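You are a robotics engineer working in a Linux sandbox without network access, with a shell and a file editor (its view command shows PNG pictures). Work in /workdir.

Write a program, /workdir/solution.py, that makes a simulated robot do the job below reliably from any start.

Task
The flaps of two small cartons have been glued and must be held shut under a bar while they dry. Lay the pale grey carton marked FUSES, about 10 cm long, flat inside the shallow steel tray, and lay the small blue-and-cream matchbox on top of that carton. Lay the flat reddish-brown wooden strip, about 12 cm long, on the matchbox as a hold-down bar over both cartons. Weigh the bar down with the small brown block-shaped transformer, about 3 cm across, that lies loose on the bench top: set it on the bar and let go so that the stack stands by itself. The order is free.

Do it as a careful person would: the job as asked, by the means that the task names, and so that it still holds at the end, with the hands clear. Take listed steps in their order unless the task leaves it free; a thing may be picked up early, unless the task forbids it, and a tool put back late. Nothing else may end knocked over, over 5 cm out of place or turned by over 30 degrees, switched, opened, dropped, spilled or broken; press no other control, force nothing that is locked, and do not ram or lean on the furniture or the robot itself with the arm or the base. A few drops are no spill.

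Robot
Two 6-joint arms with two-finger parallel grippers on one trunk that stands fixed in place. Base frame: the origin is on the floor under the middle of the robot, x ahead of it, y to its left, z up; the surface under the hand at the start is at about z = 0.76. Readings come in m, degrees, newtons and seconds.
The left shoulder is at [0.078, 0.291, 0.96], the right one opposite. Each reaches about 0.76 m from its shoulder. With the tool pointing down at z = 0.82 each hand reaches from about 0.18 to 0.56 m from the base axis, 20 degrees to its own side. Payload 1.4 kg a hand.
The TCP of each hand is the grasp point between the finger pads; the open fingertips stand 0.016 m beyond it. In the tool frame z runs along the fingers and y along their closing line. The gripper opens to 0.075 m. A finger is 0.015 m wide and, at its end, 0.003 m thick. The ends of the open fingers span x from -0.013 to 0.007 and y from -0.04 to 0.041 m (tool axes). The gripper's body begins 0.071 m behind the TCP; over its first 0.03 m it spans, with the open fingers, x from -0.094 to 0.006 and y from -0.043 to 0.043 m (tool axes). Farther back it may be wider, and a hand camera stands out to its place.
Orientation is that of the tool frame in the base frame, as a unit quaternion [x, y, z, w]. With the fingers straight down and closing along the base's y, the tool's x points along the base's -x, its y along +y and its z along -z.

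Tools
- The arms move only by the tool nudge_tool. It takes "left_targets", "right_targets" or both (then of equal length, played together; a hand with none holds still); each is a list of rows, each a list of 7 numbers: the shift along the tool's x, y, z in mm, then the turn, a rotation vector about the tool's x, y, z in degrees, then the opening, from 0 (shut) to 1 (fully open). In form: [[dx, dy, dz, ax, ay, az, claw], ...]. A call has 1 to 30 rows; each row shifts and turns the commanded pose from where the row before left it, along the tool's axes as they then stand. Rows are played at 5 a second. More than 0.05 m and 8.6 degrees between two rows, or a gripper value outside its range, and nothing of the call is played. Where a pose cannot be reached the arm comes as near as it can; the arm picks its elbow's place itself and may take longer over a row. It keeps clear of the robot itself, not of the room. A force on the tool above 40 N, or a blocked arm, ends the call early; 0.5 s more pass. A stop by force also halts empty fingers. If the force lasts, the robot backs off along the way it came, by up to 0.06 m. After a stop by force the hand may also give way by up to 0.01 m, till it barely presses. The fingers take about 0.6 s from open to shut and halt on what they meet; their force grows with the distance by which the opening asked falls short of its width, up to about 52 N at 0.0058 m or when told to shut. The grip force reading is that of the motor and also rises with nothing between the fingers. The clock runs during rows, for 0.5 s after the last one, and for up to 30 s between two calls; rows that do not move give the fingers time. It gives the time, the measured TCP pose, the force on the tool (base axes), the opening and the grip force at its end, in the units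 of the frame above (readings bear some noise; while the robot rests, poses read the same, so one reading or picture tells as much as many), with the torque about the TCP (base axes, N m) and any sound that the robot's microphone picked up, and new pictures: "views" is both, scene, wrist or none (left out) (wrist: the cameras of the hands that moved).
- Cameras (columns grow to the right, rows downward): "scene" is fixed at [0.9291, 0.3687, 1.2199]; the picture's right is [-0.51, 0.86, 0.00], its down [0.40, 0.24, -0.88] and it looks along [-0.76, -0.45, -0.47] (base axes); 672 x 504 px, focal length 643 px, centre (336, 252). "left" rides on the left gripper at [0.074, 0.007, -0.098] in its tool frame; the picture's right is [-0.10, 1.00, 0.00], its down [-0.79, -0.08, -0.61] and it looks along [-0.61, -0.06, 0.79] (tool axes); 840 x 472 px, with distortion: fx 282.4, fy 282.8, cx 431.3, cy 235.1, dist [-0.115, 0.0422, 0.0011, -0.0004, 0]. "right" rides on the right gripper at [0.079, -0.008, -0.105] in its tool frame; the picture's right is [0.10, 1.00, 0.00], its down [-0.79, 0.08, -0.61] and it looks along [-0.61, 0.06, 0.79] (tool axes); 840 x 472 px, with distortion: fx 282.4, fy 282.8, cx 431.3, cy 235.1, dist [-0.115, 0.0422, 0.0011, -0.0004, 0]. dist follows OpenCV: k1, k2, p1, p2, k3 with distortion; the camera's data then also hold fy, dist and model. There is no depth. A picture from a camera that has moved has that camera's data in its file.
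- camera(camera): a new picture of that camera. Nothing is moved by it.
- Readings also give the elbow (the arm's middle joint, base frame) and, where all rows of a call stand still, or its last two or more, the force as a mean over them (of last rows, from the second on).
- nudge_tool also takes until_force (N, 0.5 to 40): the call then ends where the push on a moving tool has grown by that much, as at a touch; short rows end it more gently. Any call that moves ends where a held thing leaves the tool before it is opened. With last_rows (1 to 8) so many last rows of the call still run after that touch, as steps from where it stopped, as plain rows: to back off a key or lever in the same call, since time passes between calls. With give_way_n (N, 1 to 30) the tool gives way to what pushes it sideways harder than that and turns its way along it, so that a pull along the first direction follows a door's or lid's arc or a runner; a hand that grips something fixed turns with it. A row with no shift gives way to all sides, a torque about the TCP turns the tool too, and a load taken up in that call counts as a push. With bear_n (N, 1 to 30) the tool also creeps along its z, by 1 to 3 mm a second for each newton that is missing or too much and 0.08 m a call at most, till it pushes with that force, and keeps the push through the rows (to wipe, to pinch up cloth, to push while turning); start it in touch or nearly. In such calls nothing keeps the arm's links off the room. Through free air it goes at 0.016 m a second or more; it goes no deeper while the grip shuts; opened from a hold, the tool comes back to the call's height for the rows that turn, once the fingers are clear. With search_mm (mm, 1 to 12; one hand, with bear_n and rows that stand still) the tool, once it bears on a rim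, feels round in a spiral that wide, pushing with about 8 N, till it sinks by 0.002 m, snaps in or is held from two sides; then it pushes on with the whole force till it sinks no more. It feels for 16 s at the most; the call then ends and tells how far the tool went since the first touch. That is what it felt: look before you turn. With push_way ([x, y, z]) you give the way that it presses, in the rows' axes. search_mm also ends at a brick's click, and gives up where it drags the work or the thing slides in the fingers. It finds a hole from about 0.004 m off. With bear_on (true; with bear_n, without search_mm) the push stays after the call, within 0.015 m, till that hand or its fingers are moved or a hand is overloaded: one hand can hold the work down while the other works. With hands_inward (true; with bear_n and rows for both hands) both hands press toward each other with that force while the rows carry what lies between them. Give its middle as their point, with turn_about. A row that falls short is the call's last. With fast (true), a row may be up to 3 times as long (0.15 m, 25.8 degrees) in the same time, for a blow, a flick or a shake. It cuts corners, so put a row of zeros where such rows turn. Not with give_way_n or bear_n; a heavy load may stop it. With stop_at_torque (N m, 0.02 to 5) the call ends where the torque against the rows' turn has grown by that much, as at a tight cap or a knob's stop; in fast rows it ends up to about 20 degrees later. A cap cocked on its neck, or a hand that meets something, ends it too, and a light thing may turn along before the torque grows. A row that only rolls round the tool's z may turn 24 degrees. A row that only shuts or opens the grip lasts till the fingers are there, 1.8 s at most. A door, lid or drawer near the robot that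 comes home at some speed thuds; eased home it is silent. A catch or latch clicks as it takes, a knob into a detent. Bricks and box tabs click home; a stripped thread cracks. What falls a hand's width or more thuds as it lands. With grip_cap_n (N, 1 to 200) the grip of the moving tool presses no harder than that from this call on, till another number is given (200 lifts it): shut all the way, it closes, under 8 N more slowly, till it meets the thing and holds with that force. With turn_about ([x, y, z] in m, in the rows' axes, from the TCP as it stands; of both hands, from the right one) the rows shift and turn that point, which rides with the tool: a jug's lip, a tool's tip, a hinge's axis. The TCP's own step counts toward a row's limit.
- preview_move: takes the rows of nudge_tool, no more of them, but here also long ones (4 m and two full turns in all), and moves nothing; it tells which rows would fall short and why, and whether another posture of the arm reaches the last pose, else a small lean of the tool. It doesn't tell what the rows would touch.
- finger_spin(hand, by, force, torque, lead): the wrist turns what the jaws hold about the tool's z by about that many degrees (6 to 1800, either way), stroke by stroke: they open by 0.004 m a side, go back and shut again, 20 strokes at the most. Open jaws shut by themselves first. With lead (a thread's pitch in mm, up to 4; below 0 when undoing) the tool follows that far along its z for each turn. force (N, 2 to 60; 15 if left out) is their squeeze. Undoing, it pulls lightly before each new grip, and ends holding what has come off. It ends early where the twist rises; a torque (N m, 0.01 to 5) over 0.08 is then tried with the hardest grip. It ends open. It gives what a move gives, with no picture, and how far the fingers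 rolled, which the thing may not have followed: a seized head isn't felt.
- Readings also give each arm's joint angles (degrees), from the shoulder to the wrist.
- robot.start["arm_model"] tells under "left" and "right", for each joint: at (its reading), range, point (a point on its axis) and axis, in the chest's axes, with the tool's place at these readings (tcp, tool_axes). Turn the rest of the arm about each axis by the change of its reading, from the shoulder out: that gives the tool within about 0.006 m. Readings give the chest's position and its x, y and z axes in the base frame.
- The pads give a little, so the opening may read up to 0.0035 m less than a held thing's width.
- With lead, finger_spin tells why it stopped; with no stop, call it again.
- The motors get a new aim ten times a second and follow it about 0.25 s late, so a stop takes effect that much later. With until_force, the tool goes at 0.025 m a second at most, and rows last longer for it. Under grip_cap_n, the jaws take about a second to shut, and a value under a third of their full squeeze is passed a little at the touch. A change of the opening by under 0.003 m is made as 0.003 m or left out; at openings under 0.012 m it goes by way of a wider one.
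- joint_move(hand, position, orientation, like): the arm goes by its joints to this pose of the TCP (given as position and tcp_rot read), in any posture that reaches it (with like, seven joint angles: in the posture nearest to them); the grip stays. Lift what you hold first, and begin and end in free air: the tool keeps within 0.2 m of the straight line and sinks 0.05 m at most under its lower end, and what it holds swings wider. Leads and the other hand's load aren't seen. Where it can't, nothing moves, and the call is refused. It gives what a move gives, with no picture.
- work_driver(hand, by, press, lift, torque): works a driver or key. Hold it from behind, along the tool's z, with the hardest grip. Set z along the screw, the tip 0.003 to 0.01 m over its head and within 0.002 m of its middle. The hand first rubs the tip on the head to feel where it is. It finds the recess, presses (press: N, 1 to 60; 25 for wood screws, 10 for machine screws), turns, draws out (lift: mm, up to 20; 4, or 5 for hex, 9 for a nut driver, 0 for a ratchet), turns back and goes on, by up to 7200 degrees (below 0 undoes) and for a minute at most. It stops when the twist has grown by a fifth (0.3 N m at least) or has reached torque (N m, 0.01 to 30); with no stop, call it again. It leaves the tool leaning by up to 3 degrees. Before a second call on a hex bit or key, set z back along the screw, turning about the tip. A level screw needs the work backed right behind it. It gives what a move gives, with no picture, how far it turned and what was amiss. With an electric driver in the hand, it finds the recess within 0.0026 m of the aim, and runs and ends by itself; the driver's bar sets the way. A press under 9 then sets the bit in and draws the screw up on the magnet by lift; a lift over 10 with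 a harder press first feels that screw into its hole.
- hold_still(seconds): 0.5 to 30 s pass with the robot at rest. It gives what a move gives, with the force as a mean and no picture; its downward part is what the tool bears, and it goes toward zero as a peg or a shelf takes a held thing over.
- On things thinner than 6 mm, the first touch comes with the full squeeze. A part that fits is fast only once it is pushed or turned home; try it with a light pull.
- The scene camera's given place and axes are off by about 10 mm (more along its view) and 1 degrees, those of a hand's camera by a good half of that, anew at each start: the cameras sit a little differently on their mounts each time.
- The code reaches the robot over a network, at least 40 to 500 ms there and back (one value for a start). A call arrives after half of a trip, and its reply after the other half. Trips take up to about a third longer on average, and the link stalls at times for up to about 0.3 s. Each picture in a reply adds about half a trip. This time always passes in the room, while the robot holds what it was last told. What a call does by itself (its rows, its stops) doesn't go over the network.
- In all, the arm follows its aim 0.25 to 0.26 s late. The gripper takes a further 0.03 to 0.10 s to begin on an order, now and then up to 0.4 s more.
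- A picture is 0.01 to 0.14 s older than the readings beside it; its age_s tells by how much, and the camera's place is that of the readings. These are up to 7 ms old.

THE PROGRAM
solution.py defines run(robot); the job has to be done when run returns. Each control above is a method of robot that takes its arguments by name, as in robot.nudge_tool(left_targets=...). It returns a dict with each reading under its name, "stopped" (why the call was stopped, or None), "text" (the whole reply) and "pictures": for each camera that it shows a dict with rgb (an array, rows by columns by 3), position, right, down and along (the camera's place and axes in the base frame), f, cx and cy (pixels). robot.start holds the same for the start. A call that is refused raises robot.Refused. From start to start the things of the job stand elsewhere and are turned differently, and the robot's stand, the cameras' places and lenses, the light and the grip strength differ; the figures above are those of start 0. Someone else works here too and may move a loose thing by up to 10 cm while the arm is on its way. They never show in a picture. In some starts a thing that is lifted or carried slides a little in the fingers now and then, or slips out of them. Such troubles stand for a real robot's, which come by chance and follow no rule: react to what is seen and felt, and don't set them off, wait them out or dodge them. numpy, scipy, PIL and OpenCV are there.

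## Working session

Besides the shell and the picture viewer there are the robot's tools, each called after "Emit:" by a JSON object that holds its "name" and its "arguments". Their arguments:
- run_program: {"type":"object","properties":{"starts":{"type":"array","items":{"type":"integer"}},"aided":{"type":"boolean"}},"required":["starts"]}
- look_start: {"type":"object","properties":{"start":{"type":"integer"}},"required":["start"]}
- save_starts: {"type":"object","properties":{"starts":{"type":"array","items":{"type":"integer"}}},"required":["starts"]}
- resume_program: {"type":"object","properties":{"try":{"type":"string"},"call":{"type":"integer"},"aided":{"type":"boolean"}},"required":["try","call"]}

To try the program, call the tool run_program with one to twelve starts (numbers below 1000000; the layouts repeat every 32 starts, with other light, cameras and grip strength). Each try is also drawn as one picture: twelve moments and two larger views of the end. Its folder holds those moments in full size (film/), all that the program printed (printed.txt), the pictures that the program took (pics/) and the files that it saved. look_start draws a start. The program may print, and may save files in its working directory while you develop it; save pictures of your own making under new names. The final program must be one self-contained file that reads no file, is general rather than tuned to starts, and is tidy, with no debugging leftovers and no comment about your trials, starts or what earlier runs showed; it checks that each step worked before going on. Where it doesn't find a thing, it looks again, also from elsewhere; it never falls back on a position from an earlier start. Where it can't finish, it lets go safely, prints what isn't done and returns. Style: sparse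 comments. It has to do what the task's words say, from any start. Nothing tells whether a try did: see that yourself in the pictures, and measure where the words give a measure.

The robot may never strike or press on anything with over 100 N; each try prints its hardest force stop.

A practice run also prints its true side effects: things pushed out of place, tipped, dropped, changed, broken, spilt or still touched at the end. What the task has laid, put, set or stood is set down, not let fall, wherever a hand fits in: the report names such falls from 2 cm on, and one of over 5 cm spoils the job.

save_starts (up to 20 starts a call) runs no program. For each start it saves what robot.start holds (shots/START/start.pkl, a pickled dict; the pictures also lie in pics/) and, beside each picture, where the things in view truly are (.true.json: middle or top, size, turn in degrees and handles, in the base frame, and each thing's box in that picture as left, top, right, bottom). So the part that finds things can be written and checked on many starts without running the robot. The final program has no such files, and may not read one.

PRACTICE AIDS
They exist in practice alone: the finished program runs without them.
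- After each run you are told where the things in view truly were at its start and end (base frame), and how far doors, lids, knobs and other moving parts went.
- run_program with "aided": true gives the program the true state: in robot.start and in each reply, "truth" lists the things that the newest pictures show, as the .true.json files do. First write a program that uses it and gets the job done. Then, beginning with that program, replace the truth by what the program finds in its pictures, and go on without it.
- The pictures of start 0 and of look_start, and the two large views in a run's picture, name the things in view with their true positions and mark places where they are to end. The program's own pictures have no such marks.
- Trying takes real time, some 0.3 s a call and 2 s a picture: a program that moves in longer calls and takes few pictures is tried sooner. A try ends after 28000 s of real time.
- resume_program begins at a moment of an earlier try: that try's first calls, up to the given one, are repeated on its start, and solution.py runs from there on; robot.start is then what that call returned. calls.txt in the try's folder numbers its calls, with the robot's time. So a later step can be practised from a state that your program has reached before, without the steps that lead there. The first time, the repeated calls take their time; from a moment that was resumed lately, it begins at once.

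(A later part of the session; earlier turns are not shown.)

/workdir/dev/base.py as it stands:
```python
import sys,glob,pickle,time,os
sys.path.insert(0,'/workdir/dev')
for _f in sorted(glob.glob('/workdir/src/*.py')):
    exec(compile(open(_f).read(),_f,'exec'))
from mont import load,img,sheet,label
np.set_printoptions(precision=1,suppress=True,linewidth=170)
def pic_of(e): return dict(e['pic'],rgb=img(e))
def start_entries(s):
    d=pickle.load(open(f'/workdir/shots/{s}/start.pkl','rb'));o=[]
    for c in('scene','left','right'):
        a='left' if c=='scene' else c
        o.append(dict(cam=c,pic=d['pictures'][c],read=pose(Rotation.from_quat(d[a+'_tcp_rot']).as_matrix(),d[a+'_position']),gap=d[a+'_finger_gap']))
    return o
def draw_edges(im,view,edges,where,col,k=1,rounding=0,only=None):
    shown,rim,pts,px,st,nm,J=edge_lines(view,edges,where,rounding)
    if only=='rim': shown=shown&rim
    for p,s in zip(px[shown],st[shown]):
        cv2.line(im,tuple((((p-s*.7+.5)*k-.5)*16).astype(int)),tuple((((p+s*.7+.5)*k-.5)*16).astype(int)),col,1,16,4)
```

```bash
cd /workdir; grep -E '^   \. (6[89]|7[0-7]|9[1-3]) ' runs/010_start4/o.txt | cut -c1-140; cd dev; python show.py 010_start4 71,72,73,74,75,93 2 b strip
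```

```text
   . 68 r  tray+ 1.45/1.44/1.44 v0.3 strip+ 2.22/2.22 v1.0 trans+ 1.46/1.58 v1.0
   . 69 s  tray+ 1.40/1.42/1.42 v0.8 carto+ 2.23/2.24 v0.6 strip+ 2.10/2.10 v0.7 match+ 2.47/2.47 v0.7 trans+ 1.97/1.98 v1.0
   . 70 r  strip+ 2.32/2.31 v0.8 tray+ 1.45/1.61/1.57 v0.3 carto+ 1.78/1.79 v0.4 match+ 2.09/2.09 v0.7 trans+ 1.47/1.61 v1.0
   . 71 s  strip+ 2.32/2.33 v0.8 tray+ 1.64/1.67 v0.8 carto+ 2.15/2.17 v0.6 match+ 2.45/2.45 v0.7 trans+ 2.00/2.00 v1.0
   . 72 r  strip+ 2.24/2.24 v0.8 tray? 1.22/1.30/1.45 v0.5 carto+ 1.82/2.07 v0.6 trans+ 1.58/1.59 v0.9
   . 73 s  strip+ 1.68/1.87 v0.7 tray+ 1.96/1.98 v0.8 carto+ 2.27/2.27 v0.8 match+ 2.31/2.31 v0.8 trans+ 2.05/2.05 v1.0
   . 74 r  strip+ 1.94/2.24 v0.8 tray? 0.73/0.72/1.32 v0.4 carto? 0.77/0.60/1.18 v0.4 trans- 0.32/0.35/0.77 v1.0
   . 75 s  strip+ 0.44/1.65 v0.7 tray+ 1.78/1.80 v0.6 carto+ 2.35/2.35 v0.5 match+ 2.18/2.22 v0.3 trans+ 1.97/1.98 v1.0
   . 76 r  strip+ 1.18/2.28 v0.9 tray? 1.24/1.18/1.18 v0.4 carto+ 1.91/1.92 v0.7 trans+ 1.56/1.65 v1.0
   . 77 s  strip+ 2.14/2.17 v0.7 tray+ 1.97/1.96 v0.6 carto+ 2.33/2.34 v0.6 match+ 2.41/2.41 v0.7 trans+ 2.02/2.02 v1.0
   . 91 s  strip+ 2.03/2.07 v0.6 tray+ 1.80/1.80 v0.6 carto+ 2.31/2.32 v0.5 match+ 2.13/2.13 v0.4 trans+ 2.07/2.06 v1.0
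   . 92 r  strip+ 2.26/2.26 v0.8 tray+ 1.28/1.23/1.23 v0.4 carto+ 2.00/1.84 v0.6 trans+ 1.61/1.65 v1.0
   . 93 s  strip+ 1.85/2.08 v0.7 tray+ 1.83/1.84 v0.6 carto+ 2.28/2.29 v0.5 match+ 2.18/2.18 v0.4 trans+ 2.05/2.03 v1.0
```

View /workdir/out/a.png

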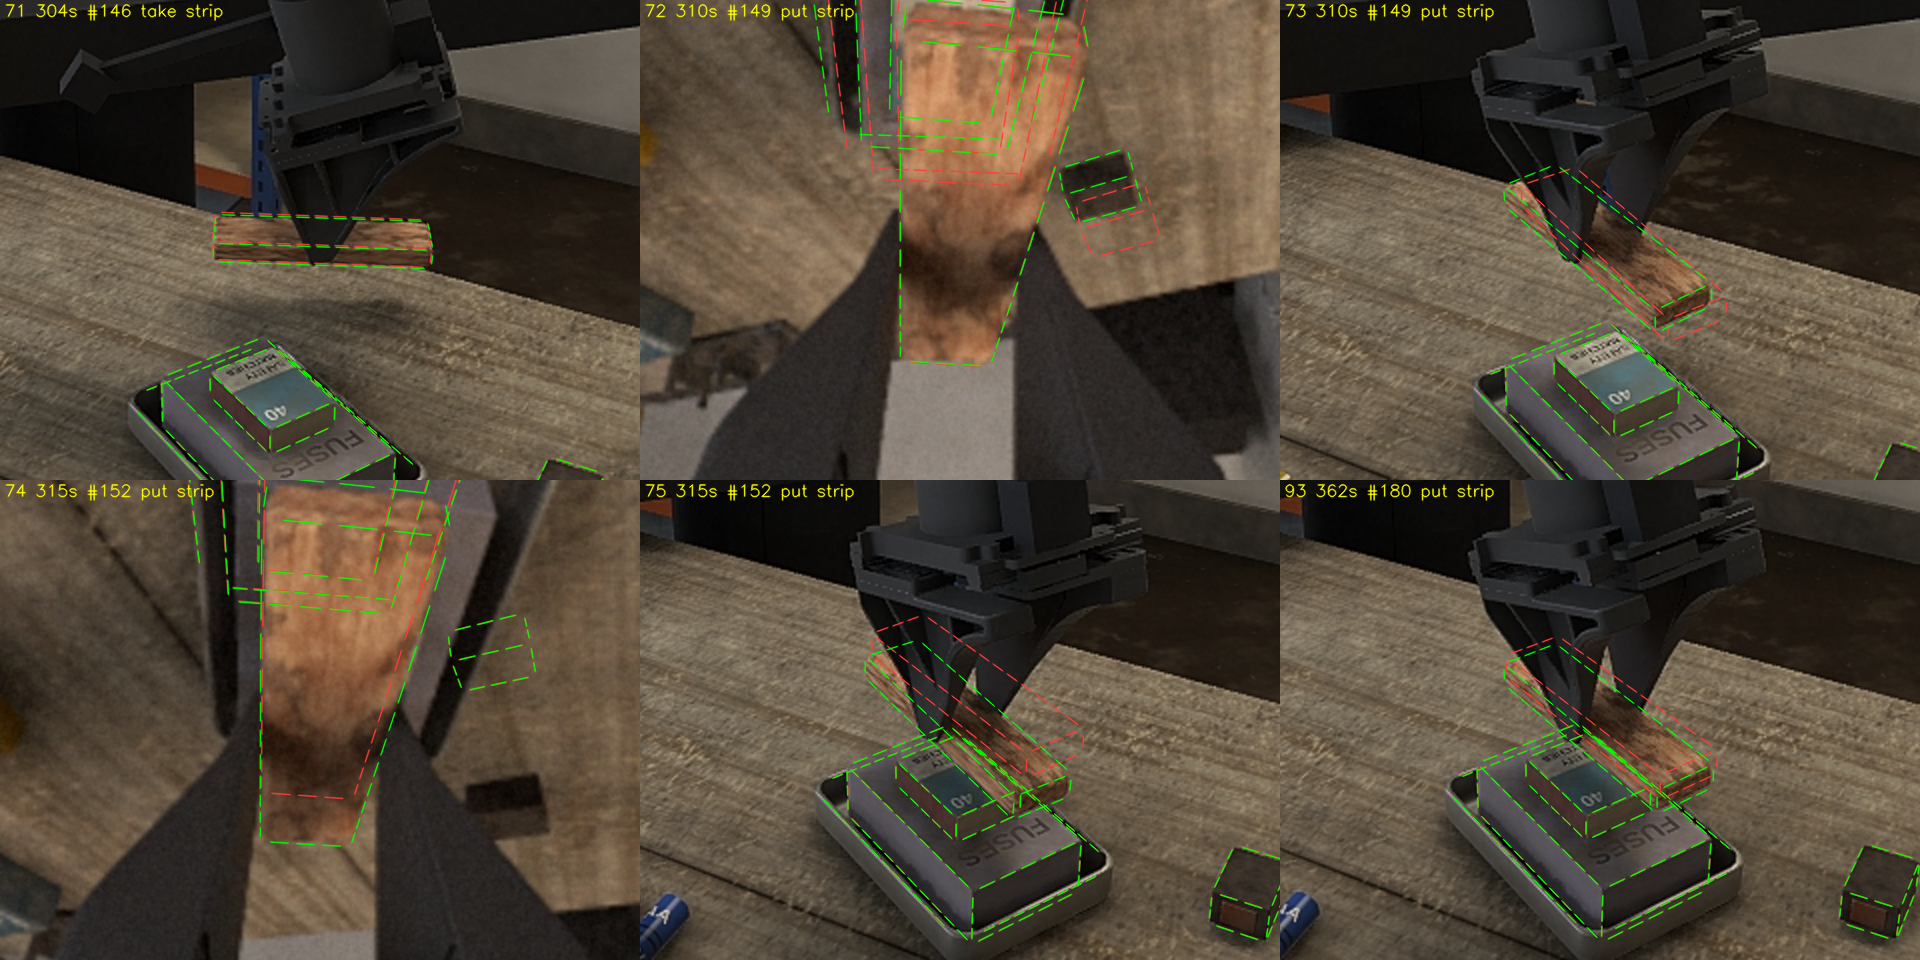

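```bash
cd /workdir; ls; cat build.sh; wc -l src/*.py dev/*.py; cat src/a_geom.py src/b_arm.py
```

```text
build.sh
dev
out
pics
runs
shots
solution.py
src
start0
#!/bin/bash
cd /workdir; : > solution.py
for f in src/*.py; do [ -s solution.py ] && printf '\n\n' >> solution.py; cat $f >> solution.py; done
for h in "$@"; do cat dev/$h.py >> solution.py; done
python -c "import ast;ast.parse(open('solution.py').read())"; wc -l solution.py
   157 src/a_geom.py
   191 src/b_arm.py
   272 src/c_see.py
   140 src/d_plan.py
   398 src/e_belief.py
   302 src/f_job.py
    56 dev/aided_main.py
   519 dev/aided_solution.py
    18 dev/base.py
    29 dev/bench1.py
    17 dev/bench1b.py
    14 dev/bench1c.py
    28 dev/col.py
    41 dev/collect.py
    15 dev/crops.py
     4 dev/ed.py
    36 dev/fit_colours.py
    61 dev/fit_finger.py
    15 dev/fric_main.py
    65 dev/hook.py
    55 dev/kin.py
    19 dev/kin0.py
    35 dev/lab.py
    17 dev/mont.py
     6 dev/mov.py
    18 dev/probe1.py
    21 dev/show.py
    11 dev/showcam.py
    24 dev/stat1.py
    15 dev/summ.py
     8 dev/t_fing0.py
    13 dev/t_job0.py
    22 dev/t_job1.py
    13 dev/t_kin.py
     6 dev/t_m.py
    10 dev/t_park_main.py
    19 dev/t_plan.py
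    24 dev/t_rim.py
     6 dev/t_room.py
    33 dev/t_seek.py
     8 dev/t_shares.py
    14 dev/tri.py
    86 dev/truecam.py
  2861 total
"""Stack the fuse carton, matchbox, wooden strip and transformer in the steel tray."""
import collections
import itertools

import cv2
import numpy as np
from scipy.optimize import least_squares
from scipy.spatial.transform import Rotation

BENCH = 0.76
DEG = np.pi / 180
UP = np.array([0.0, 0.0, 1.0])
SIZES = {"tray": (0.13, 0.09, 0.02), "carton": (0.105, 0.06, 0.03), "matchbox": (0.05, 0.036, 0.014),
         "strip": (0.12, 0.03, 0.012), "transformer": (0.036, 0.026, 0.018)}
STACK = ["tray", "carton", "matchbox", "strip", "transformer"]
TRAY_WALL, TRAY_FLOOR = 0.003, 0.004


class Upset(Exception):
    """A step did not go as planned."""


class Unfinished(Exception):
    """The job cannot be finished."""


# ---------------------------------------------------------------- geometry

def turn(axis, angle):
    angle = np.asarray(angle, float)
    i, j = (axis + 1) % 3, (axis + 2) % 3
    m = np.zeros(angle.shape + (3, 3))
    m[..., axis, axis] = 1
    m[..., i, i] = m[..., j, j] = np.cos(angle)
    m[..., j, i] = np.sin(angle)
    m[..., i, j] = -np.sin(angle)
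    return m


def pose(rot=np.eye(3), pos=np.zeros(3)):
    rot, pos = np.asarray(rot, float), np.asarray(pos, float)
    m = np.zeros(np.broadcast_shapes(rot.shape[:-2], pos.shape[:-1]) + (4, 4))
    m[..., :3, :3], m[..., :3, 3], m[..., 3, 3] = rot, pos, 1
    return m


def inverse(m):
    rot = np.swapaxes(m[..., :3, :3], -1, -2)
    return pose(rot, -(rot @ m[..., :3, 3:])[..., 0])


def carry(m, points):
    return points @ np.swapaxes(m[..., :3, :3], -1, -2) + m[..., None, :3, 3]


def shifted(m, by):
    return pose(m[..., :3, :3], m[..., :3, 3] + by)


def raised(m, height):
    return shifted(m, np.multiply.outer(height, UP))


def stepped(m, step):
    """Pose m after a shift and a turn (rotation vector) in its own axes."""
    rot = Rotation.from_rotvec(step[..., 3:].reshape(-1, 3)).as_matrix()
    return m @ pose(rot.reshape(*step.shape[:-1], 3, 3), step[..., :3])


def step_between(a, b):
    m = inverse(a) @ b
    return np.r_[m[:3, 3], Rotation.from_matrix(m[:3, :3]).as_rotvec()]


def step_change(m):
    """Turns a small step in some frame into the same step in the frame m, given in that one."""
    back = m[:3, :3].T
    return np.block([[back, back @ np.cross(m[:3, 3], np.eye(3))], [np.zeros((3, 3)), back]])


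def unit(v):
    return v / (np.linalg.norm(v, axis=-1, keepdims=True) + 1e-12)


def wrap(angle, period=2 * np.pi):
    return (angle + period / 2) % period - period / 2


def heading(m):
    return np.arctan2(m[..., 1, 0], m[..., 0, 0])


def box_distance(points, where, size):
    q = np.abs((points - where[:3, 3]) @ where[:3, :3]) - np.asarray(size) / 2
    return np.linalg.norm(np.maximum(q, 0), axis=-1) + np.minimum(q.max(-1), 0)


def box_points(size, spacing=0.015):
    axes = [np.linspace(-s / 2, s / 2, max(2, int(s / spacing) + 1)) for s in size]
    return np.stack(np.meshgrid(*axes, indexing="ij"), -1).reshape(-1, 3)


def behind(points, where, size):
    """Which points a box hides from a camera at the origin."""
    eye = inverse(where)[:3, 3]
    rays = points @ where[:3, :3] + 1e-12
    a, b = ((side * np.asarray(size) / 2 - eye) / rays for side in (-1, 1))
    enter, leave = np.minimum(a, b).max(-1), np.maximum(a, b).min(-1)
    return (enter < leave) & (enter < 1) & (leave > 0)


# ---------------------------------------------------------------- arm and hand

DOWN = np.diag([-1.0, 1.0, -1.0])
UPPER, FORE, FORE_BEND = 0.264, np.hypot(0.245, 0.06), np.arctan2(0.06, 0.245)
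SHOULDER_OUT, WRIST_LINK = 0.02, 0.074
WRIST_TO_TCP = np.array([0.044, 0.0, 0.1663])
JOINT_LOW = np.array([-140, -88, 22, -88, -88, -118]) * DEG
JOINT_HIGH = np.array([140, 118, 175, 88, 88, 118]) * DEG
FULL_GAP = 0.075


def tool_axes(yaw, lean):
    """Fingers down, closing across `yaw`, leaning along it."""
    return turn(2, yaw) @ turn(1, -np.asarray(lean)) @ DOWN


def solve_joints(base, tcp):
    """Joint angles for TCP poses, and how far the elbow is from being stretched."""
    w = tcp[..., :3, 3] - tcp[..., :3, :3] @ WRIST_TO_TCP - base
    swing = np.arctan2(w[..., 1], w[..., 0])
    rot = turn(2, -swing) @ tcp[..., :3, :3]
    pitch = np.arctan2(-rot[..., 2, 2], rot[..., 0, 2])
    side = np.arcsin(np.clip(rot[..., 1, 2], -1, 1))
    u = np.hypot(w[..., 0], w[..., 1]) - SHOULDER_OUT - WRIST_LINK * np.cos(pitch)
    v = w[..., 2] + WRIST_LINK * np.sin(pitch)
    bend = np.arccos(np.clip((u * u + v * v - UPPER ** 2 - FORE ** 2) / (2 * UPPER * FORE), -1, 1))
    lift = np.pi / 2 - np.arctan2(v, u) - np.arctan2(FORE * np.sin(bend), UPPER + FORE * np.cos(bend))
    elbow = bend + FORE_BEND
    rest = np.swapaxes(turn(1, pitch - np.pi / 2) @ turn(0, side) @ DOWN, -1, -2) @ rot
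    q = np.stack([swing, lift, elbow, wrap(pitch - lift - elbow + np.pi / 2), side, heading(rest)], -1)
    return q, UPPER + FORE - np.hypot(u, v)


def arm_shape(base, q):
    """TCP poses for joint angles, and the elbow, forearm end and wrist points."""
    swing, lift, elbow, flex, side, roll = np.moveaxis(q, -1, 0)
    plane = turn(2, swing)

    def link(length, from_upright):
        return length * (plane @ turn(1, from_upright))[..., 2]

    a = base + SHOULDER_OUT * plane[..., 0] + link(UPPER, lift)
    b = a + link(FORE, lift + elbow - FORE_BEND)
    c = b + link(WRIST_LINK, lift + elbow + flex)
    rot = plane @ turn(1, lift + elbow + flex - np.pi) @ turn(0, side) @ DOWN @ turn(2, roll)
    return pose(rot, c + rot @ WRIST_TO_TCP), np.stack([a, b, c], -2)
# Finger outline in the tool frame: z, front x, back x, inner y and outer y beyond the half gap.
FINGER = np.array([
    [16.0, 5.3, -3.0, 0.0, 3.4],
    [6.0, 6.6, -13.9, 0.2, 4.2],
    [-10.0, 5.9, -28.8, 1.1, 7.6],
    [-32.0, 5.9, -48.7, 2.5, 16.9],
    [-54.0, 7.1, -67.4, 3.4, 24.5],
    [-71.0, 7.0, -94.0, 4.0, 27.0]]) / 1000
HAND_BODY = [((0.1, 0.13, 0.03), (-0.043, 0, -0.079)), ((0.09, 0.08, 0.16), (-0.044, 0, -0.17)),
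             ((0.11, 0.045, 0.045), (0.052, 0, -0.113))]
PAD = np.array([-0.002, 0.0, 0.009])
FRICTION = np.array([0.2, 0.8, 0.45, 0.35, 0.3, 0.3]) * DEG
PARKED = np.array([15, -20, 75, 45, 0, 0]) * DEG
TUCKED = np.array([0, -30, 105, 85, 0, 0]) * DEG
GRIP_FORCE = 25


def finger_points(gap, levels):
    """Corners of both fingers at the given tool z: finger, level, corner, xyz."""
    front, back, inner, outer = (np.interp(-levels, -FINGER[:, 0], FINGER[:, i]) for i in range(1, 5))
    x = np.stack([front, front, back, back], -1)
    y = np.stack([inner, outer, outer, inner], -1) + gap / 2
    z = np.repeat(levels[:, None], 4, 1)
    return np.stack([np.stack([x, sign * y, z], -1) for sign in (-1, 1)])


def hand_balls(gap):
    """The hand as points with radii, in the tool frame."""
    fingers = finger_points(gap, np.array([16, 8, 0, -10, -20, -32, -44, -56, -71]) / 1000).reshape(-1, 3)
    body = [[x, y, -0.086, 0.018] for x in (-0.008, -0.08) for y in (-0.03, 0.0, 0.03)]
    body += [[-0.044, 0, -0.13, 0.034], [0.04, 0, -0.115, 0.012], [0.085, 0, -0.112, 0.021]]
    return np.vstack([np.c_[fingers, np.zeros(len(fingers))], body])


class Arm:
    """One arm, with the pose it was last told and the pose it reads."""

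    def __init__(self, rig, name):
        self.rig, self.name = rig, name
        self.side = 1 if name == "left" else -1
        self.base = np.array([0.06, 0.3 * self.side, 0.96])
        self.told = self.read
        self.claw = min(1.0, self.gap / FULL_GAP)
        self.parked = False

    @property
    def read(self):
        state = self.rig.state
        return pose(Rotation.from_quat(state[self.name + "_tcp_rot"]).as_matrix(), state[self.name + "_position"])

    @property
    def gap(self):
        return self.rig.state[self.name + "_finger_gap"]

    def joints(self, tcp):
        return solve_joints(self.base, tcp)[0]

    def tcp(self, q):
        return arm_shape(self.base, q)[0]

    def margins(self, tcp):
        q, slack = solve_joints(self.base, tcp)
        return slack, np.minimum(q - JOINT_LOW, JOINT_HIGH - q).min(-1)

    def within_reach(self, tcp, stiff=0.05):
        """The nearest pose that the joints allow; `stiff` is the shift in m that is as bad as a radian of turn."""
        q = self.joints(tcp)
        low, high = JOINT_LOW + 1.5 * DEG, JOINT_HIGH - 1.5 * DEG
        if np.all((q > low) & (q < high)):
            return tcp
        weights = np.repeat([1, stiff], 3) * 1000
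        fit = least_squares(lambda q: step_between(tcp, self.tcp(q)) * weights,
                            np.clip(q, low + 1e-3, high - 1e-3), bounds=(low, high), max_nfev=25)
        return self.tcp(fit.x)

    def above(self, tcp, height):
        return self.within_reach(raised(tcp, height), 0.2)

    def line(self, start, end, step=0.024, angle=6.5 * DEG):
        """Poses from start to end, evenly spaced in the joints."""
        q0, q1 = self.joints(start), self.joints(end)
        for n in range(1, 120):
            path = self.tcp(q0 + np.linspace(0, 1, n + 1)[:, None] * (q1 - q0))
            moves = inverse(path[:-1]) @ path[1:]
            if (np.linalg.norm(moves[:, :3, 3], axis=1).max() <= step
                    and Rotation.from_matrix(moves[:, :3, :3]).magnitude().max() <= angle):
                break
        return list(path[1:])

    def play(self, path, **options):
        """Send the poses as rows."""
        for first in range(0, len(path), 30):
            rows, last = [], self.told
            for target in path[first:first + 30]:
                step = step_between(last, target)
                rows.append([*map(float, step[:3] * 1000), *map(float, step[3:] / DEG), float(self.claw)])
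                last = target
            reply = self.rig.call("nudge_tool", **{self.name + "_targets": rows}, **options)
            trouble = reply["stopped"] or ("out of reach" in reply["text"] and "out of reach")
            self.told = self.read if trouble else last
            if trouble:
                raise Upset(f"the {self.name} arm stopped: {trouble}")

    def go(self, *stations, step=0.024):
        """Move through the stations and come to rest near the last."""
        self.parked = False
        path, last = [], self.told
        for station in stations:
            path += self.line(last, station, step)
            last = station
        self.play(path + [last])

    def arrive(self, target, stations=(), again=False):
        """Come to the target with every joint turning the way it will turn on a further descent.

        The joints' friction then leaves the same lag each time, and a second arrival takes it out.
        """
        self.parked = False
        goal = self.joints(target)
        way = np.where(goal - self.joints(raised(target, 0.004)) < -1e-6, -1.0, 1.0)
        lead = self.joints(self.told) - self.joints(self.read) if again else way * FRICTION
        lead = np.clip(lead, -2 * FRICTION, 2 * FRICTION)
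        above = self.joints(self.above(target, 0.006))
        end, via = (self.tcp(np.clip(q, JOINT_LOW, JOINT_HIGH))
                    for q in (goal + lead, above - way * FRICTION * [1.5, 1, 1, 1, 1.5, 1.5]))
        path, last = [], self.told
        for station in (*stations, via):
            path += self.line(last, station)
            last = station
        self.play(path + [via] + self.line(via, end, 0.003) + [end])

    def descend(self, target):
        """Sink straight to the target; False if something stopped the hand first."""
        q = self.joints(target)
        way = np.sign(q - self.joints(raised(target, 0.004)))
        usual = abs(target[2, 3] - self.tcp(q + way * FRICTION)[2, 3])
        least_lag = (self.read - self.told)[2, 3]
        for _ in range(40):
            height = (self.read - target)[2, 3]
            if height < 0.0007:
                return True
            drop = min(np.clip(height - 0.004, 0.003, 0.008), max(height, 0.0015))
            aside = np.clip(0.5 * (target - self.read)[:2, 3], -drop / 3, drop / 3)
            end = shifted(self.told, [*aside, -drop])
            self.play(self.line(self.told, end, 0.002) + [end])
            left, lag = (self.read - target)[2, 3], (self.read - self.told)[2, 3]
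            least_lag = min(lag, least_lag + 0.0005)
            if height - left < 0.4 * drop and lag > (least_lag + 0.003 if left < 0.005 else 1.4 * usual + 0.007):
                break
        return False

    def relax(self):
        """Drop the lead, so that the arm stays put and presses on nothing."""
        self.play(self.line(self.told, self.read, 0.008))

    def set_gap(self, gap, rows=1, **options):
        self.claw = float(np.clip(gap / FULL_GAP, 0, 1))
        self.play([self.told] * rows, **options)

    def park(self):
        """Fold the arm up high, out of the other arm's way and the cameras' view."""
        if self.parked:
            return
        q = self.joints(self.read)
        inward = PARKED * [-self.side, 1, 1, 1, 1, 1]
        stations = []
        if self.read[2, 3] < 0.94:
            stations.append(self.above(self.read, 0.94 - self.read[2, 3]))
        if -self.side * q[0] < PARKED[0]:
            stations.append(self.tcp(np.r_[q[0], TUCKED[1:]]))
        self.go(*stations, self.tcp(np.r_[q[0], inward[1:]]), self.tcp(inward), step=0.04)
        if np.linalg.norm((self.read - self.told)[:3, 3]) > 0.05:
            raise Upset(f"the {self.name} arm did not get out of the way")
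        self.parked = True


class Rig:
    """The robot with its newest readings."""

    def __init__(self, robot):
        self.robot = robot
        self.state = dict(robot.start)
        self.arms = [Arm(self, "left"), Arm(self, "right")]

    def call(self, control, **arguments):
        reply = getattr(self.robot, control)(**arguments)
        self.state.update(reply)
        return reply

    def picture(self, camera):
        return self.call("camera", camera=camera)["pictures"][camera]
```

```bash
cd /workdir; cat src/c_see.py src/d_plan.py
```

```text
# ---------------------------------------------------------------- pictures

# Colours as log brightness, pinkness and yellowness, all against the bench: share, mean, spread.
COLOURS = {
    "tray": [
        (0.090, -0.79, -0.002, -0.03, 0.31, 0.012, 0.067), (0.034, -0.13, -0.011, -0.14, 0.26, 0.008, 0.036),
        (0.029, -0.79, 0.030, -0.15, 0.46, 0.031, 0.073)],
    "carton": [
        (0.104, 0.09, 0.041, -0.19, 0.25, 0.013, 0.056), (0.051, -0.65, 0.057, -0.14, 0.33, 0.022, 0.067)],
    "matchbox": [
        (0.031, 0.27, -0.024, -0.11, 0.19, 0.009, 0.025), (0.040, -1.01, 0.222, 0.11, 0.29, 0.057, 0.109),
        (0.059, 0.02, -0.134, -0.32, 0.27, 0.034, 0.066), (0.025, -0.30, -0.006, 0.05, 0.44, 0.023, 0.103)],
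    "strip": [
        (0.030, -0.71, 0.091, 0.38, 0.25, 0.024, 0.089), (0.141, -0.01, 0.085, 0.21, 0.25, 0.024, 0.070)],
    "transformer": [
        (0.007, -1.56, 0.013, 0.19, 0.23, 0.017, 0.097), (0.026, -0.99, 0.115, 0.25, 0.31, 0.039, 0.112),
        (0.096, -0.66, 0.027, -0.03, 0.31, 0.014, 0.062)],
    "bench": [
        (0.092, -0.13, 0.005, 0.03, 0.17, 0.007, 0.035), (0.084, 0.10, -0.002, -0.01, 0.13, 0.006, 0.028)],
    "other": [
        (0.053, -0.78, 0.005, -0.02, 0.72, 0.019, 0.141), (0.008, -0.51, -0.068, 0.37, 0.61, 0.115, 0.375)]}
GRAIN = np.array([0.16, 0.016, 0.05], np.float32)
WORK_MIDDLE = np.array([0.5, -0.08, BENCH])


def blur(image, sigma):
    return cv2.GaussianBlur(image, (0, 0), sigma)


def look_up(image, pixels):
    flat = pixels.reshape(-1, 2).astype(np.float32)
    rows = np.resize(flat, (len(flat) // 1024 + 1, 1024, 2))
    values = cv2.remap(image, rows, None, cv2.INTER_LINEAR).reshape(rows.size // 2, -1)
    return values[:len(flat)].reshape(*pixels.shape[:-1], values.shape[1])


class View:
    """A picture with its lens and the maps that things are matched against."""

    def __init__(self, picture):
        self.stated = pose(np.array([picture["right"], picture["down"], picture["along"]]).T, picture["position"])
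        self.focal = np.array([picture["f"], picture.get("fy", picture["f"])], np.float32)
        self.centre = np.array([picture["cx"], picture["cy"]], np.float32)
        self.bend = [float(k) for k in picture.get("dist", np.zeros(4))[:4]]
        r, g, b = np.moveaxis(np.log(np.asarray(picture["rgb"], np.float32)[..., :3] + 6), -1, 0)
        yellow = (r + g) / 2 - b
        self.colour = np.dstack([(r + g + b) / 3, blur(r - g - 0.44 * yellow, 0.8), blur(yellow, 0.8)])
        self.free = np.ones(r.shape, np.float32)
        self.shares = self.ridges = None

    def project(self, points):
        """Pixels of points given in the camera's frame."""
        depth = np.maximum(points[..., 2], 0.01)
        x, y = points[..., 0] / depth, points[..., 1] / depth
        k1, k2, p1, p2 = self.bend
        r = np.minimum(x * x + y * y, 4)
        k = 1 + r * (k1 + k2 * r) + 2 * (p1 * y + p2 * x)
        return np.stack([x * k + p2 * r, y * k + p1 * r], -1) * self.focal + self.centre

    def cover(self, points, margin, mask=None):
        """Blank out the convex body with these corners."""
        mask = self.free if mask is None else mask
        a, b = np.triu_indices(len(points), 1)
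        between = points[a] + np.linspace(0, 1, 4)[:, None, None] * (points[b] - points[a])
        hull = cv2.convexHull(self.project(between.reshape(-1, 3)).round().astype(np.int32))
        cv2.fillConvexPoly(mask, hull, 0)
        cv2.polylines(mask, [hull], True, 0, int(2 * margin + 1))

    def bench_colour(self, camera):
        """The commonest colour where the bench should be, and the share of the picture that has it."""
        rows, columns = np.mgrid[4:self.free.shape[0]:8, 4:self.free.shape[1]:8].reshape(2, -1)
        rays = np.c_[(np.c_[columns, rows] - self.centre) / self.focal, np.ones(len(rows))] @ camera[:3, :3].T
        spots = camera[:3, 3] + rays * ((BENCH - camera[2, 3]) / np.minimum(rays[:, 2], -1e-3))[:, None]
        on = (np.linalg.norm(spots - WORK_MIDDLE, axis=1) < 0.3) & (self.free[rows, columns] > 0)
        colours = self.colour[rows, columns][on]
        colours = colours[colours[:, 0] > 4.1]
        if len(colours) < 50:
            return np.array([4.7, 0.03, 0.33], np.float32), 0.0
        near = np.exp(-0.5 * (((colours[::len(colours) // 60 + 1, None] - colours) / GRAIN) ** 2).sum(-1))
        weights = near[near.sum(1).argmax()]
        for _ in range(6):
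            middle = weights @ colours / weights.sum()
            weights = np.exp(-0.5 * (((colours - middle) / (GRAIN * [2, 1, 1])) ** 2).sum(-1))
        return middle.astype(np.float32), weights.sum() / len(rows)

    def interpret(self, bench):
        """Work out each pixel's chance of being each thing, and the way its edge runs."""
        colour = blur(self.colour, 0.8) - bench
        likely = {}
        for name, blobs in COLOURS.items():
            likely[name] = 1e-12
            for share, *rest in blobs:
                mean, spread = np.float32(rest[:3]), np.float32(rest[3:])
                off = ((colour - mean) / spread) ** 2 @ np.ones(3, np.float32)
                likely[name] = likely[name] + np.float32(share / spread.prod()) * np.exp(-0.5 * np.minimum(off, 60))
        total = sum(likely.values())
        self.shares = {name: value / total for name, value in likely.items()}
        dx, dy = (cv2.Sobel(colour / GRAIN, -1, *order, scale=1 / 8) for order in ((1, 0), (0, 1)))
        xx, yy, xy = (blur((a * b) @ np.ones(3, np.float32), 1.0) for a, b in ((dx, dx), (dy, dy), (dx, dy)))
        self.ridges = np.dstack([xx - yy, 2 * xy]) / (xx + yy + 0.25)[..., None]


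def rails(rings, count, trim=0.0):
    """Samples along the lengthwise edges of a loft: point, half a step along, and both faces' normals."""
    along, across = np.diff(rings, axis=0), np.roll(rings, -1, 1) - rings
    normals = unit(np.cross(across[:-1] + across[1:], along + np.roll(along, -1, 1)))
    outward = rings + across / 2 - rings.mean(1, keepdims=True)
    normals *= np.sign((normals * outward[1:]).sum(-1, keepdims=True))
    shares = trim + (1 - 2 * trim) * (np.arange(count) + 0.5)[:, None, None, None] / count
    parts = np.broadcast_arrays(rings[:-1] + shares * along, along * (0.5 - trim) / count,
                                normals, np.roll(normals, 1, 1))
    return np.stack(parts, -2).reshape(-1, 4, 3)


def box_edges(size, spacing, corner):
    edges = []
    for axis, length in enumerate(size):
        rings = np.array([[[end, -1, -1], [end, 1, -1], [end, 1, 1], [end, -1, 1]] for end in (-1, 1)])
        trim = min(corner / length, 0.2)
        edges.append(rails(np.roll(rings, axis, -1) * np.array(size) / 2, max(1, round(length / spacing)), trim))
    return np.concatenate(edges)


def rim_edges(spacing):
    """The tray's rim, as a blade along the top of each wall."""
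    size = np.array(SIZES["tray"]) - TRAY_WALL
    edges = box_edges(size, spacing, 0.011)
    edges = edges[edges[:, 0, 2] > 0.49 * size[2]]
    side = edges[:, 2] + edges[:, 3] - UP
    edges[:, 2], edges[:, 3] = 0.02 * UP + side, 0.02 * UP - side
    return edges


def finger_edges(gap):
    return np.concatenate([rails(rings, 3) for rings in finger_points(gap, np.array([14, 6, -10, -32, -50]) / 1000)])


def facing(normals, points):
    """Cosines between the normals and the way to the camera."""
    return -(normals * unit(points)).sum(-1)


def edge_lines(view, edges, where, rounding=0.0):
    """The edges in view: their picks, pixels, half steps, outward normals, and pixels per step of the pose."""
    points = carry(where, edges[:, 0])
    along, first, second = np.moveaxis(edges[:, 1:] @ where[:3, :3].T, 1, 0)
    most, least = np.sort([facing(first, points), facing(second, points)], 0)[::-1]
    outward = unit(np.cross(along, points))
    outward *= np.sign((outward * (first + second)).sum(-1, keepdims=True))
    rim = least < 0.06
    points = points + rounding * (np.where(rim[:, None], outward, unit(first + second)) - first - second)
    pixels = view.project(points)
    steps = view.project(points + along) - pixels
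    normals = unit(steps[:, ::-1] * [1, -1])
    normals *= np.sign((normals * (view.project(points + 0.001 * outward) - pixels)).sum(-1, keepdims=True))
    pull = np.stack([(normals * (view.project(points + 1e-4 * axis) - pixels)).sum(-1) / 1e-4
                     for axis in where[:3, :3].T], -1)
    shown = (most > 0.06) & (points[:, 2] > 0.03) & (np.linalg.norm(steps, axis=1) > 1.0)
    return shown, rim, points, pixels, steps, normals, np.c_[pull, np.cross(edges[:, 0], pull)]


def edge_strength(view, pixels, steps, normals, reach, bright_line):
    """How strong an edge is at each half pixel to either side of where it is expected."""
    offsets = np.arange(-reach - 2, reach + 2.1, 0.5)
    grid = (pixels[:, None, None] + offsets[:, None, None] * normals[:, None, None]
            + np.linspace(-0.85, 0.85, 7)[:, None] * steps[:, None, None])
    profile = look_up(view.colour, grid).mean(2) / GRAIN
    step = (profile[:, 6:-2] - profile[:, 2:-6]) / 2
    line = profile[:, 4:-4, 0] - np.maximum(profile[:, 8:, 0], profile[:, :-8, 0])
    strength = np.linalg.norm(step, axis=-1) + bright_line[:, None] * np.maximum(line, 0)
    return offsets[4:-4], strength, step[..., 0]


def nearest_peaks(offsets, strength, expected, width):
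    """Per edge the offset and strength of the peak that best suits the expected offset."""
    left, middle, right = strength[:, :-2], strength[:, 1:-1], strength[:, 2:]
    places = offsets[1:-1] + 0.25 * (right - left) / np.maximum(2 * middle - left - right, 1e-6)
    merit = np.where((middle > left) & (middle >= right), middle, 0)
    best = (merit * np.exp(-0.5 * np.minimum(((places - expected[:, None]) / width) ** 2, 60))).argmax(1)
    rows = np.arange(len(best))
    return np.clip(places[rows, best], offsets[0], offsets[-1]), merit[rows, best]


def fit_edges(view, edges, where, expected, spread, usable, rounding=0.0, bright_line=False, dark=False):
    """Draw a pose onto the picture's edges. Returns it, what the edges tell of it, and how many agree."""
    precision = np.linalg.inv(spread)
    bright_line = np.broadcast_to(bright_line, len(edges))
    for width in (2.5, 1.5, 1.0):
        shown, rim, points, pixels, steps, normals, slope = edge_lines(view, edges, where, rounding)
        pick = shown & usable(points) & (look_up(view.free, pixels)[:, 0] > 0.9)
        if pick.sum() < 3:
            return where, np.zeros((6, 6)), np.zeros(6), 0.0
        offsets, strength, rise = edge_strength(view, pixels[pick], steps[pick], normals[pick],
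                                                round(2.4 * width) + 1, bright_line[pick])
        if dark:
            strength = np.where(rim[pick, None], np.maximum(rise, 0), np.abs(rise))
        slope, length = slope[pick], np.minimum(np.linalg.norm(steps[pick], axis=1) / 6, 1)
        drift, step = step_between(expected, where), np.zeros(6)
        for _ in range(4):
            found, merit = nearest_peaks(offsets, strength, slope @ step, width)
            agree = merit ** 2 / (merit ** 2 + 0.25) / (1 + ((found - slope @ step) / (0.8 * width)) ** 2)
            weighted = slope.T * agree * length
            step = np.linalg.solve(precision + weighted @ slope, weighted @ found - precision @ drift)
        where = stepped(where, step)
    return where, weighted @ slope, weighted @ (found - slope @ step), agree @ length / length.sum()


def best_pose(rate, where, spread, chance, tries=1200):
    """The best rated pose, or set of poses, among those that the spread allows."""
    lever = np.resize(np.repeat([1, 0.05], 3), len(spread))
    sizes, ways = np.linalg.eigh(spread * np.outer(lever, lever))
    root = (ways * np.sqrt(np.abs(sizes)))[:, -9:].T / lever
    draws = 1.3 * chance.standard_normal((tries, len(root)))
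    draws[0] = 0
    for scatter in (0.5, 0.3, 0.15, 0.08, 0.0):
        poses = stepped(where, (draws @ root).reshape(-1, *where.shape[:-2], 6))
        order = np.argsort(0.006 * (draws ** 2).sum(1) - rate(poses))[:16]
        draws = np.r_[draws[order], np.repeat(draws[order], 16, 0) + chance.normal(0, scatter, (256, len(root)))]
    return poses[order[0]]


class Shape:
    """A thing as samples on its edges and faces."""

    def __init__(self, name):
        self.name, size = name, np.array(SIZES[name])
        self.rounding = {"strip": 0.002, "tray": 0.001}.get(name, 0.0005)
        self.rough = box_edges(size, max(size[0] / 5, 0.012), 0.011 if name == "tray" else 0.002)
        self.fine = box_edges(size, 0.011, 0.002)
        self.bright_line = name == "tray"
        if name == "tray":
            self.rough, self.fine = self.rough[self.rough[:, 0, 2] > 0.49 * size[2]], rim_edges(0.011)
        spots = []
        for axis, side in itertools.product(range(3), (-1, 1)):
            grid = np.unique(box_points(size * np.where(np.arange(3) == axis, 0, 0.72), size[0] / 5), axis=0)
            normal = side * np.eye(3)[axis]
            spots += [(p + normal * size / 2, normal * size.prod() / size[axis] / len(grid)) for p in grid]
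        self.spots = np.array(spots)

    def rater(self, view, edges=slice(None), spots=slice(None)):
        """A function that rates poses in the camera's frame by colour inside and outside, and by edges."""
        own = np.dstack([view.shares[self.name], np.ones_like(view.free)]) * view.free[..., None]
        ridges = np.dstack([view.ridges, np.ones_like(view.free)]) * view.free[..., None]
        edges, spots = self.rough[edges].astype(np.float32), self.spots[spots].astype(np.float32)

        def mean(values, weights):
            total = (values * weights[..., None]).sum(1)
            return total[:, 0] / (total[:, 1] + 0.1 * weights.sum(1) + 1e-9), total[:, 1] / (weights.sum(1) + 1e-9)

        def rate(poses, parts=False):
            poses = poses.astype(np.float32)
            eye = inverse(poses)[:, None, :3, 3].astype(np.float32)
            pixels = view.project(carry(poses, edges[:, 0]))
            steps = view.project(carry(poses, edges[:, 0] + edges[:, 1])) - pixels
            length = np.hypot(steps[..., 0], steps[..., 1]) + 1e-6
            normals = steps[..., ::-1] * np.float32([1, -1]) / length[..., None]
            normals *= np.sign((normals * (pixels - view.project(poses[:, None, :3, 3]))).sum(-1, keepdims=True))
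            first, second = (((eye - edges[:, 0]) * edges[:, k]).sum(-1) > 0 for k in (2, 3))
            nx, ny = np.moveaxis(normals, -1, 0)
            cos, sin, free = np.moveaxis(look_up(ridges, pixels), -1, 0)
            edge, seen = mean(np.stack([cos * (nx * nx - ny * ny) + 2 * sin * nx * ny, free], -1),
                              length * (first | second))
            margin = np.maximum(2.5, 0.002 * view.focal[0] / poses[:, 2, 3])[:, None, None]
            within, outside = (mean(look_up(own, pixels + side * margin * normals), length * (first ^ second))[0]
                               for side in (-1, 1))
            area = np.maximum((unit(eye - spots[:, 0]) * spots[:, 1]).sum(-1), 0)
            inside = mean(look_up(own, view.project(carry(poses, spots[:, 0]))), area)[0]
            if parts:
                return inside, within, outside, edge, seen
            return 0.5 * inside + 0.7 * within - 0.9 * outside + 0.8 * edge

        return rate
# ---------------------------------------------------------------- planning

SHOULDER_PLATE = (pose(pos=[0.0, 0.0, 0.828]), (0.325, 0.88, 0.07))
TALL_SIDE = (pose(turn(2, -12 * DEG), [0.47, -0.62, 0.93]), (0.5, 0.5, 0.34))
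CLUTTER_TOP = BENCH + 0.025
TIP_CLEARANCE, GRIP_DEPTH, JAW_ROOM = 0.003, 0.014, 0.011


def solids(name, where):
    """A thing as boxes."""
    x, y, z = SIZES[name]
    if name != "tray":
        return [(where, (x, y, z))]
    parts = [([0, 0, (TRAY_FLOOR - z) / 2], (x, y, TRAY_FLOOR))]
    for sign in (-1, 1):
        parts += [([sign * (x - TRAY_WALL) / 2, 0, 0], (TRAY_WALL, y, z)),
                  ([0, sign * (y - TRAY_WALL) / 2, 0], (x, TRAY_WALL, z))]
    return [(where @ pose(pos=offset), size) for offset, size in parts]


def clearances(arm, tcp, balls, boxes, floor=BENCH):
    """Per TCP pose: the room left to the boxes, to the floor and to the tall things at the side."""
    links = arm_shape(arm.base, arm.joints(tcp))[1]
    links = np.concatenate([links, (links[:, :1] + links[:, 1:2]) / 2], 1)
    points = np.concatenate([carry(tcp, balls[:, :3]), links], 1)
    radii = np.r_[balls[:, 3], 0.05, 0.05, 0.06, 0.04]
    room = np.min([(box_distance(points, *box) - radii).min(-1) for box in [SHOULDER_PLATE, *boxes]], 0)
    return room, (points[..., 2] - radii).min(-1) - floor, (box_distance(points, *TALL_SIDE) - radii).min(-1)


def pose_cost(arm, tcp, gap, boxes, rise):
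    """How awkward it is to work at these poses and to rise straight up from them."""
    slack, limit = np.minimum(arm.margins(tcp), arm.margins(raised(tcp, rise)))
    cost = 3 * np.exp(-np.maximum(slack, 0) / 0.012) + 3 * np.exp(-np.maximum(limit, 0) / (6 * DEG))
    cost[(slack < 0.003) | (limit < 2 * DEG)] = np.inf
    good = np.isfinite(cost)
    if good.any():
        balls = hand_balls(gap)
        room, _, side = clearances(arm, tcp[good], balls, boxes)
        body = clearances(arm, tcp[good], balls[balls[:, 2] < -0.04], boxes)
        body = np.minimum(body[0], body[1])
        extra = 4 * np.exp(-room / 0.003) + 6 * np.exp(-body / 0.008) + (np.maximum(0.03 - side, 0) / 0.025) ** 2
        cost[good] += np.where((room < 0) | (body < 0.002), np.inf, extra)
    return cost


def upright(where, size):
    """The same box with its axes renamed so that z points most nearly up."""
    k = np.abs(where[2, :3]).argmax()
    order = [(k + 1) % 3, (k + 2) % 3, k]
    rot = where[:3, :3][:, order]
    if rot[2, 2] < 0:
        rot = rot * [1, -1, -1]
    return pose(rot, where[:3, 3]), np.array(size)[order]


def grasp_pose(where, size, yaw, lean):
    """TCP poses that put the pads on the middle of a box, the tips just clear of what it lies on."""
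    rot = tool_axes(yaw, lean)
    tips = finger_points(0.0, np.array([FINGER[0, 0]])).reshape(-1, 3)
    lowest = (rot[..., 2, :] @ tips.T).min(-1)
    pos = where[:3, 3] - rot @ PAD
    pos[..., 2] = where[2, 3] + max(TIP_CLEARANCE - size[2] / 2, size[2] / 2 - GRIP_DEPTH) - lowest
    return pose(rot, pos)


def top_of(name, where):
    """The height of the face that bears other things."""
    height = upright(where, SIZES[name])[1][2]
    return where[2, 3] + (TRAY_FLOOR - height / 2 if name == "tray" else height / 2)


def twists(name):
    """The turns against its seat that a thing may be given, with their costs."""
    if name == "carton":
        angles = np.array([0, -4, 4, 180, 176, 184]) * DEG
        return angles, np.abs(wrap(angles, np.pi)) / (2 * DEG)
    angles = np.arange(0, 360, 15) * DEG
    off, square = np.abs(wrap(angles, np.pi)), np.abs(wrap(angles, np.pi / 2))
    weight = {"matchbox": 1.5, "strip": 4.0, "transformer": 0.6}[name]
    return angles, weight * (np.sqrt(off) + (0 if name == "strip" else np.sqrt(square)))


def grasps(arms, frame, size, boxes):
    """Every way to take an upright box from above, as dicts with a cost."""
    leans = np.arange(-45, 51, 5) * DEG
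    found = []
    for arm, quarter in itertools.product(arms, range(4)):
        width = size[1 - quarter % 2]
        if width > FULL_GAP - 0.01:
            continue
        tcp = grasp_pose(frame, size, np.full(len(leans), heading(frame) + quarter * np.pi / 2), leans)
        gaps = [min(FULL_GAP, width + 2 * room) for room in (JAW_ROOM, 0.007, 0.004)]
        costs = np.array([pose_cost(arm, tcp, gap, boxes, 0.015) + 1.2 * i for i, gap in enumerate(gaps)])
        for i, lean in enumerate(leans):
            cost = costs[:, i].min() + ((lean + 5 * DEG) / (25 * DEG)) ** 2 + 15 * width
            if np.isfinite(cost):
                found.append(dict(arm=arm, holds=inverse(tcp[i]) @ frame, width=width,
                                  gap=gaps[costs[:, i].argmin()], cost=cost))
    return found


def set_down(grasp, name, spot, boxes, turns):
    """The cheapest turn for a held thing at a spot, and its cost."""
    angles, costs = turns
    tcp = spot @ pose(turn(2, angles)) @ inverse(grasp["holds"])
    costs = costs + pose_cost(grasp["arm"], tcp, grasp["width"] + 0.008, boxes, 0.03 if name == "carton" else 0.015)
    return angles[costs.argmin()], costs.min()


def best_grasp(options, name, spot, boxes, turns):
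    """The grasp that is cheapest together with setting the thing down at the spot."""
    best, lowest = None, np.inf
    for option in sorted(options, key=lambda o: o["cost"]):
        if option["cost"] >= lowest:
            break
        cost = option["cost"] + set_down(option, name, spot, boxes, turns)[1]
        if cost < lowest:
            best, lowest = option, cost
    return best


def route(arm, goal, balls, boxes):
    """Stations of the lowest way to the goal that clears the bench and what lies on it."""
    start = arm.read
    best, lowest = [goal], np.inf
    heights = (0, 0.015, 0.03, 0.05, 0.08, 0.13)
    starts, goals = ({height: arm.above(end, height) for height in heights} for end in (start, goal))
    for first, second in sorted(itertools.product(heights, heights), key=sum):
        a, b = starts[first], goals[second]
        qa, qb = arm.joints(a), arm.joints(b)
        path = arm.tcp(qa + np.linspace(0, 1, 24)[:, None] * (qb - qa))
        room, above, side = clearances(arm, path, balls, boxes, CLUTTER_TOP)
        lack = max(0.016 - min(room.min(), above.min()), 0) + 0.2 * max(min(side[0], side[-1], 0.03) - side.min(), 0)
        cost = first + second + 30 * lack
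        if cost < lowest:
            best, lowest = [a] * bool(first) + [b] * bool(second) + [goal], cost
        if cost == first + second:
            break
    return best
```

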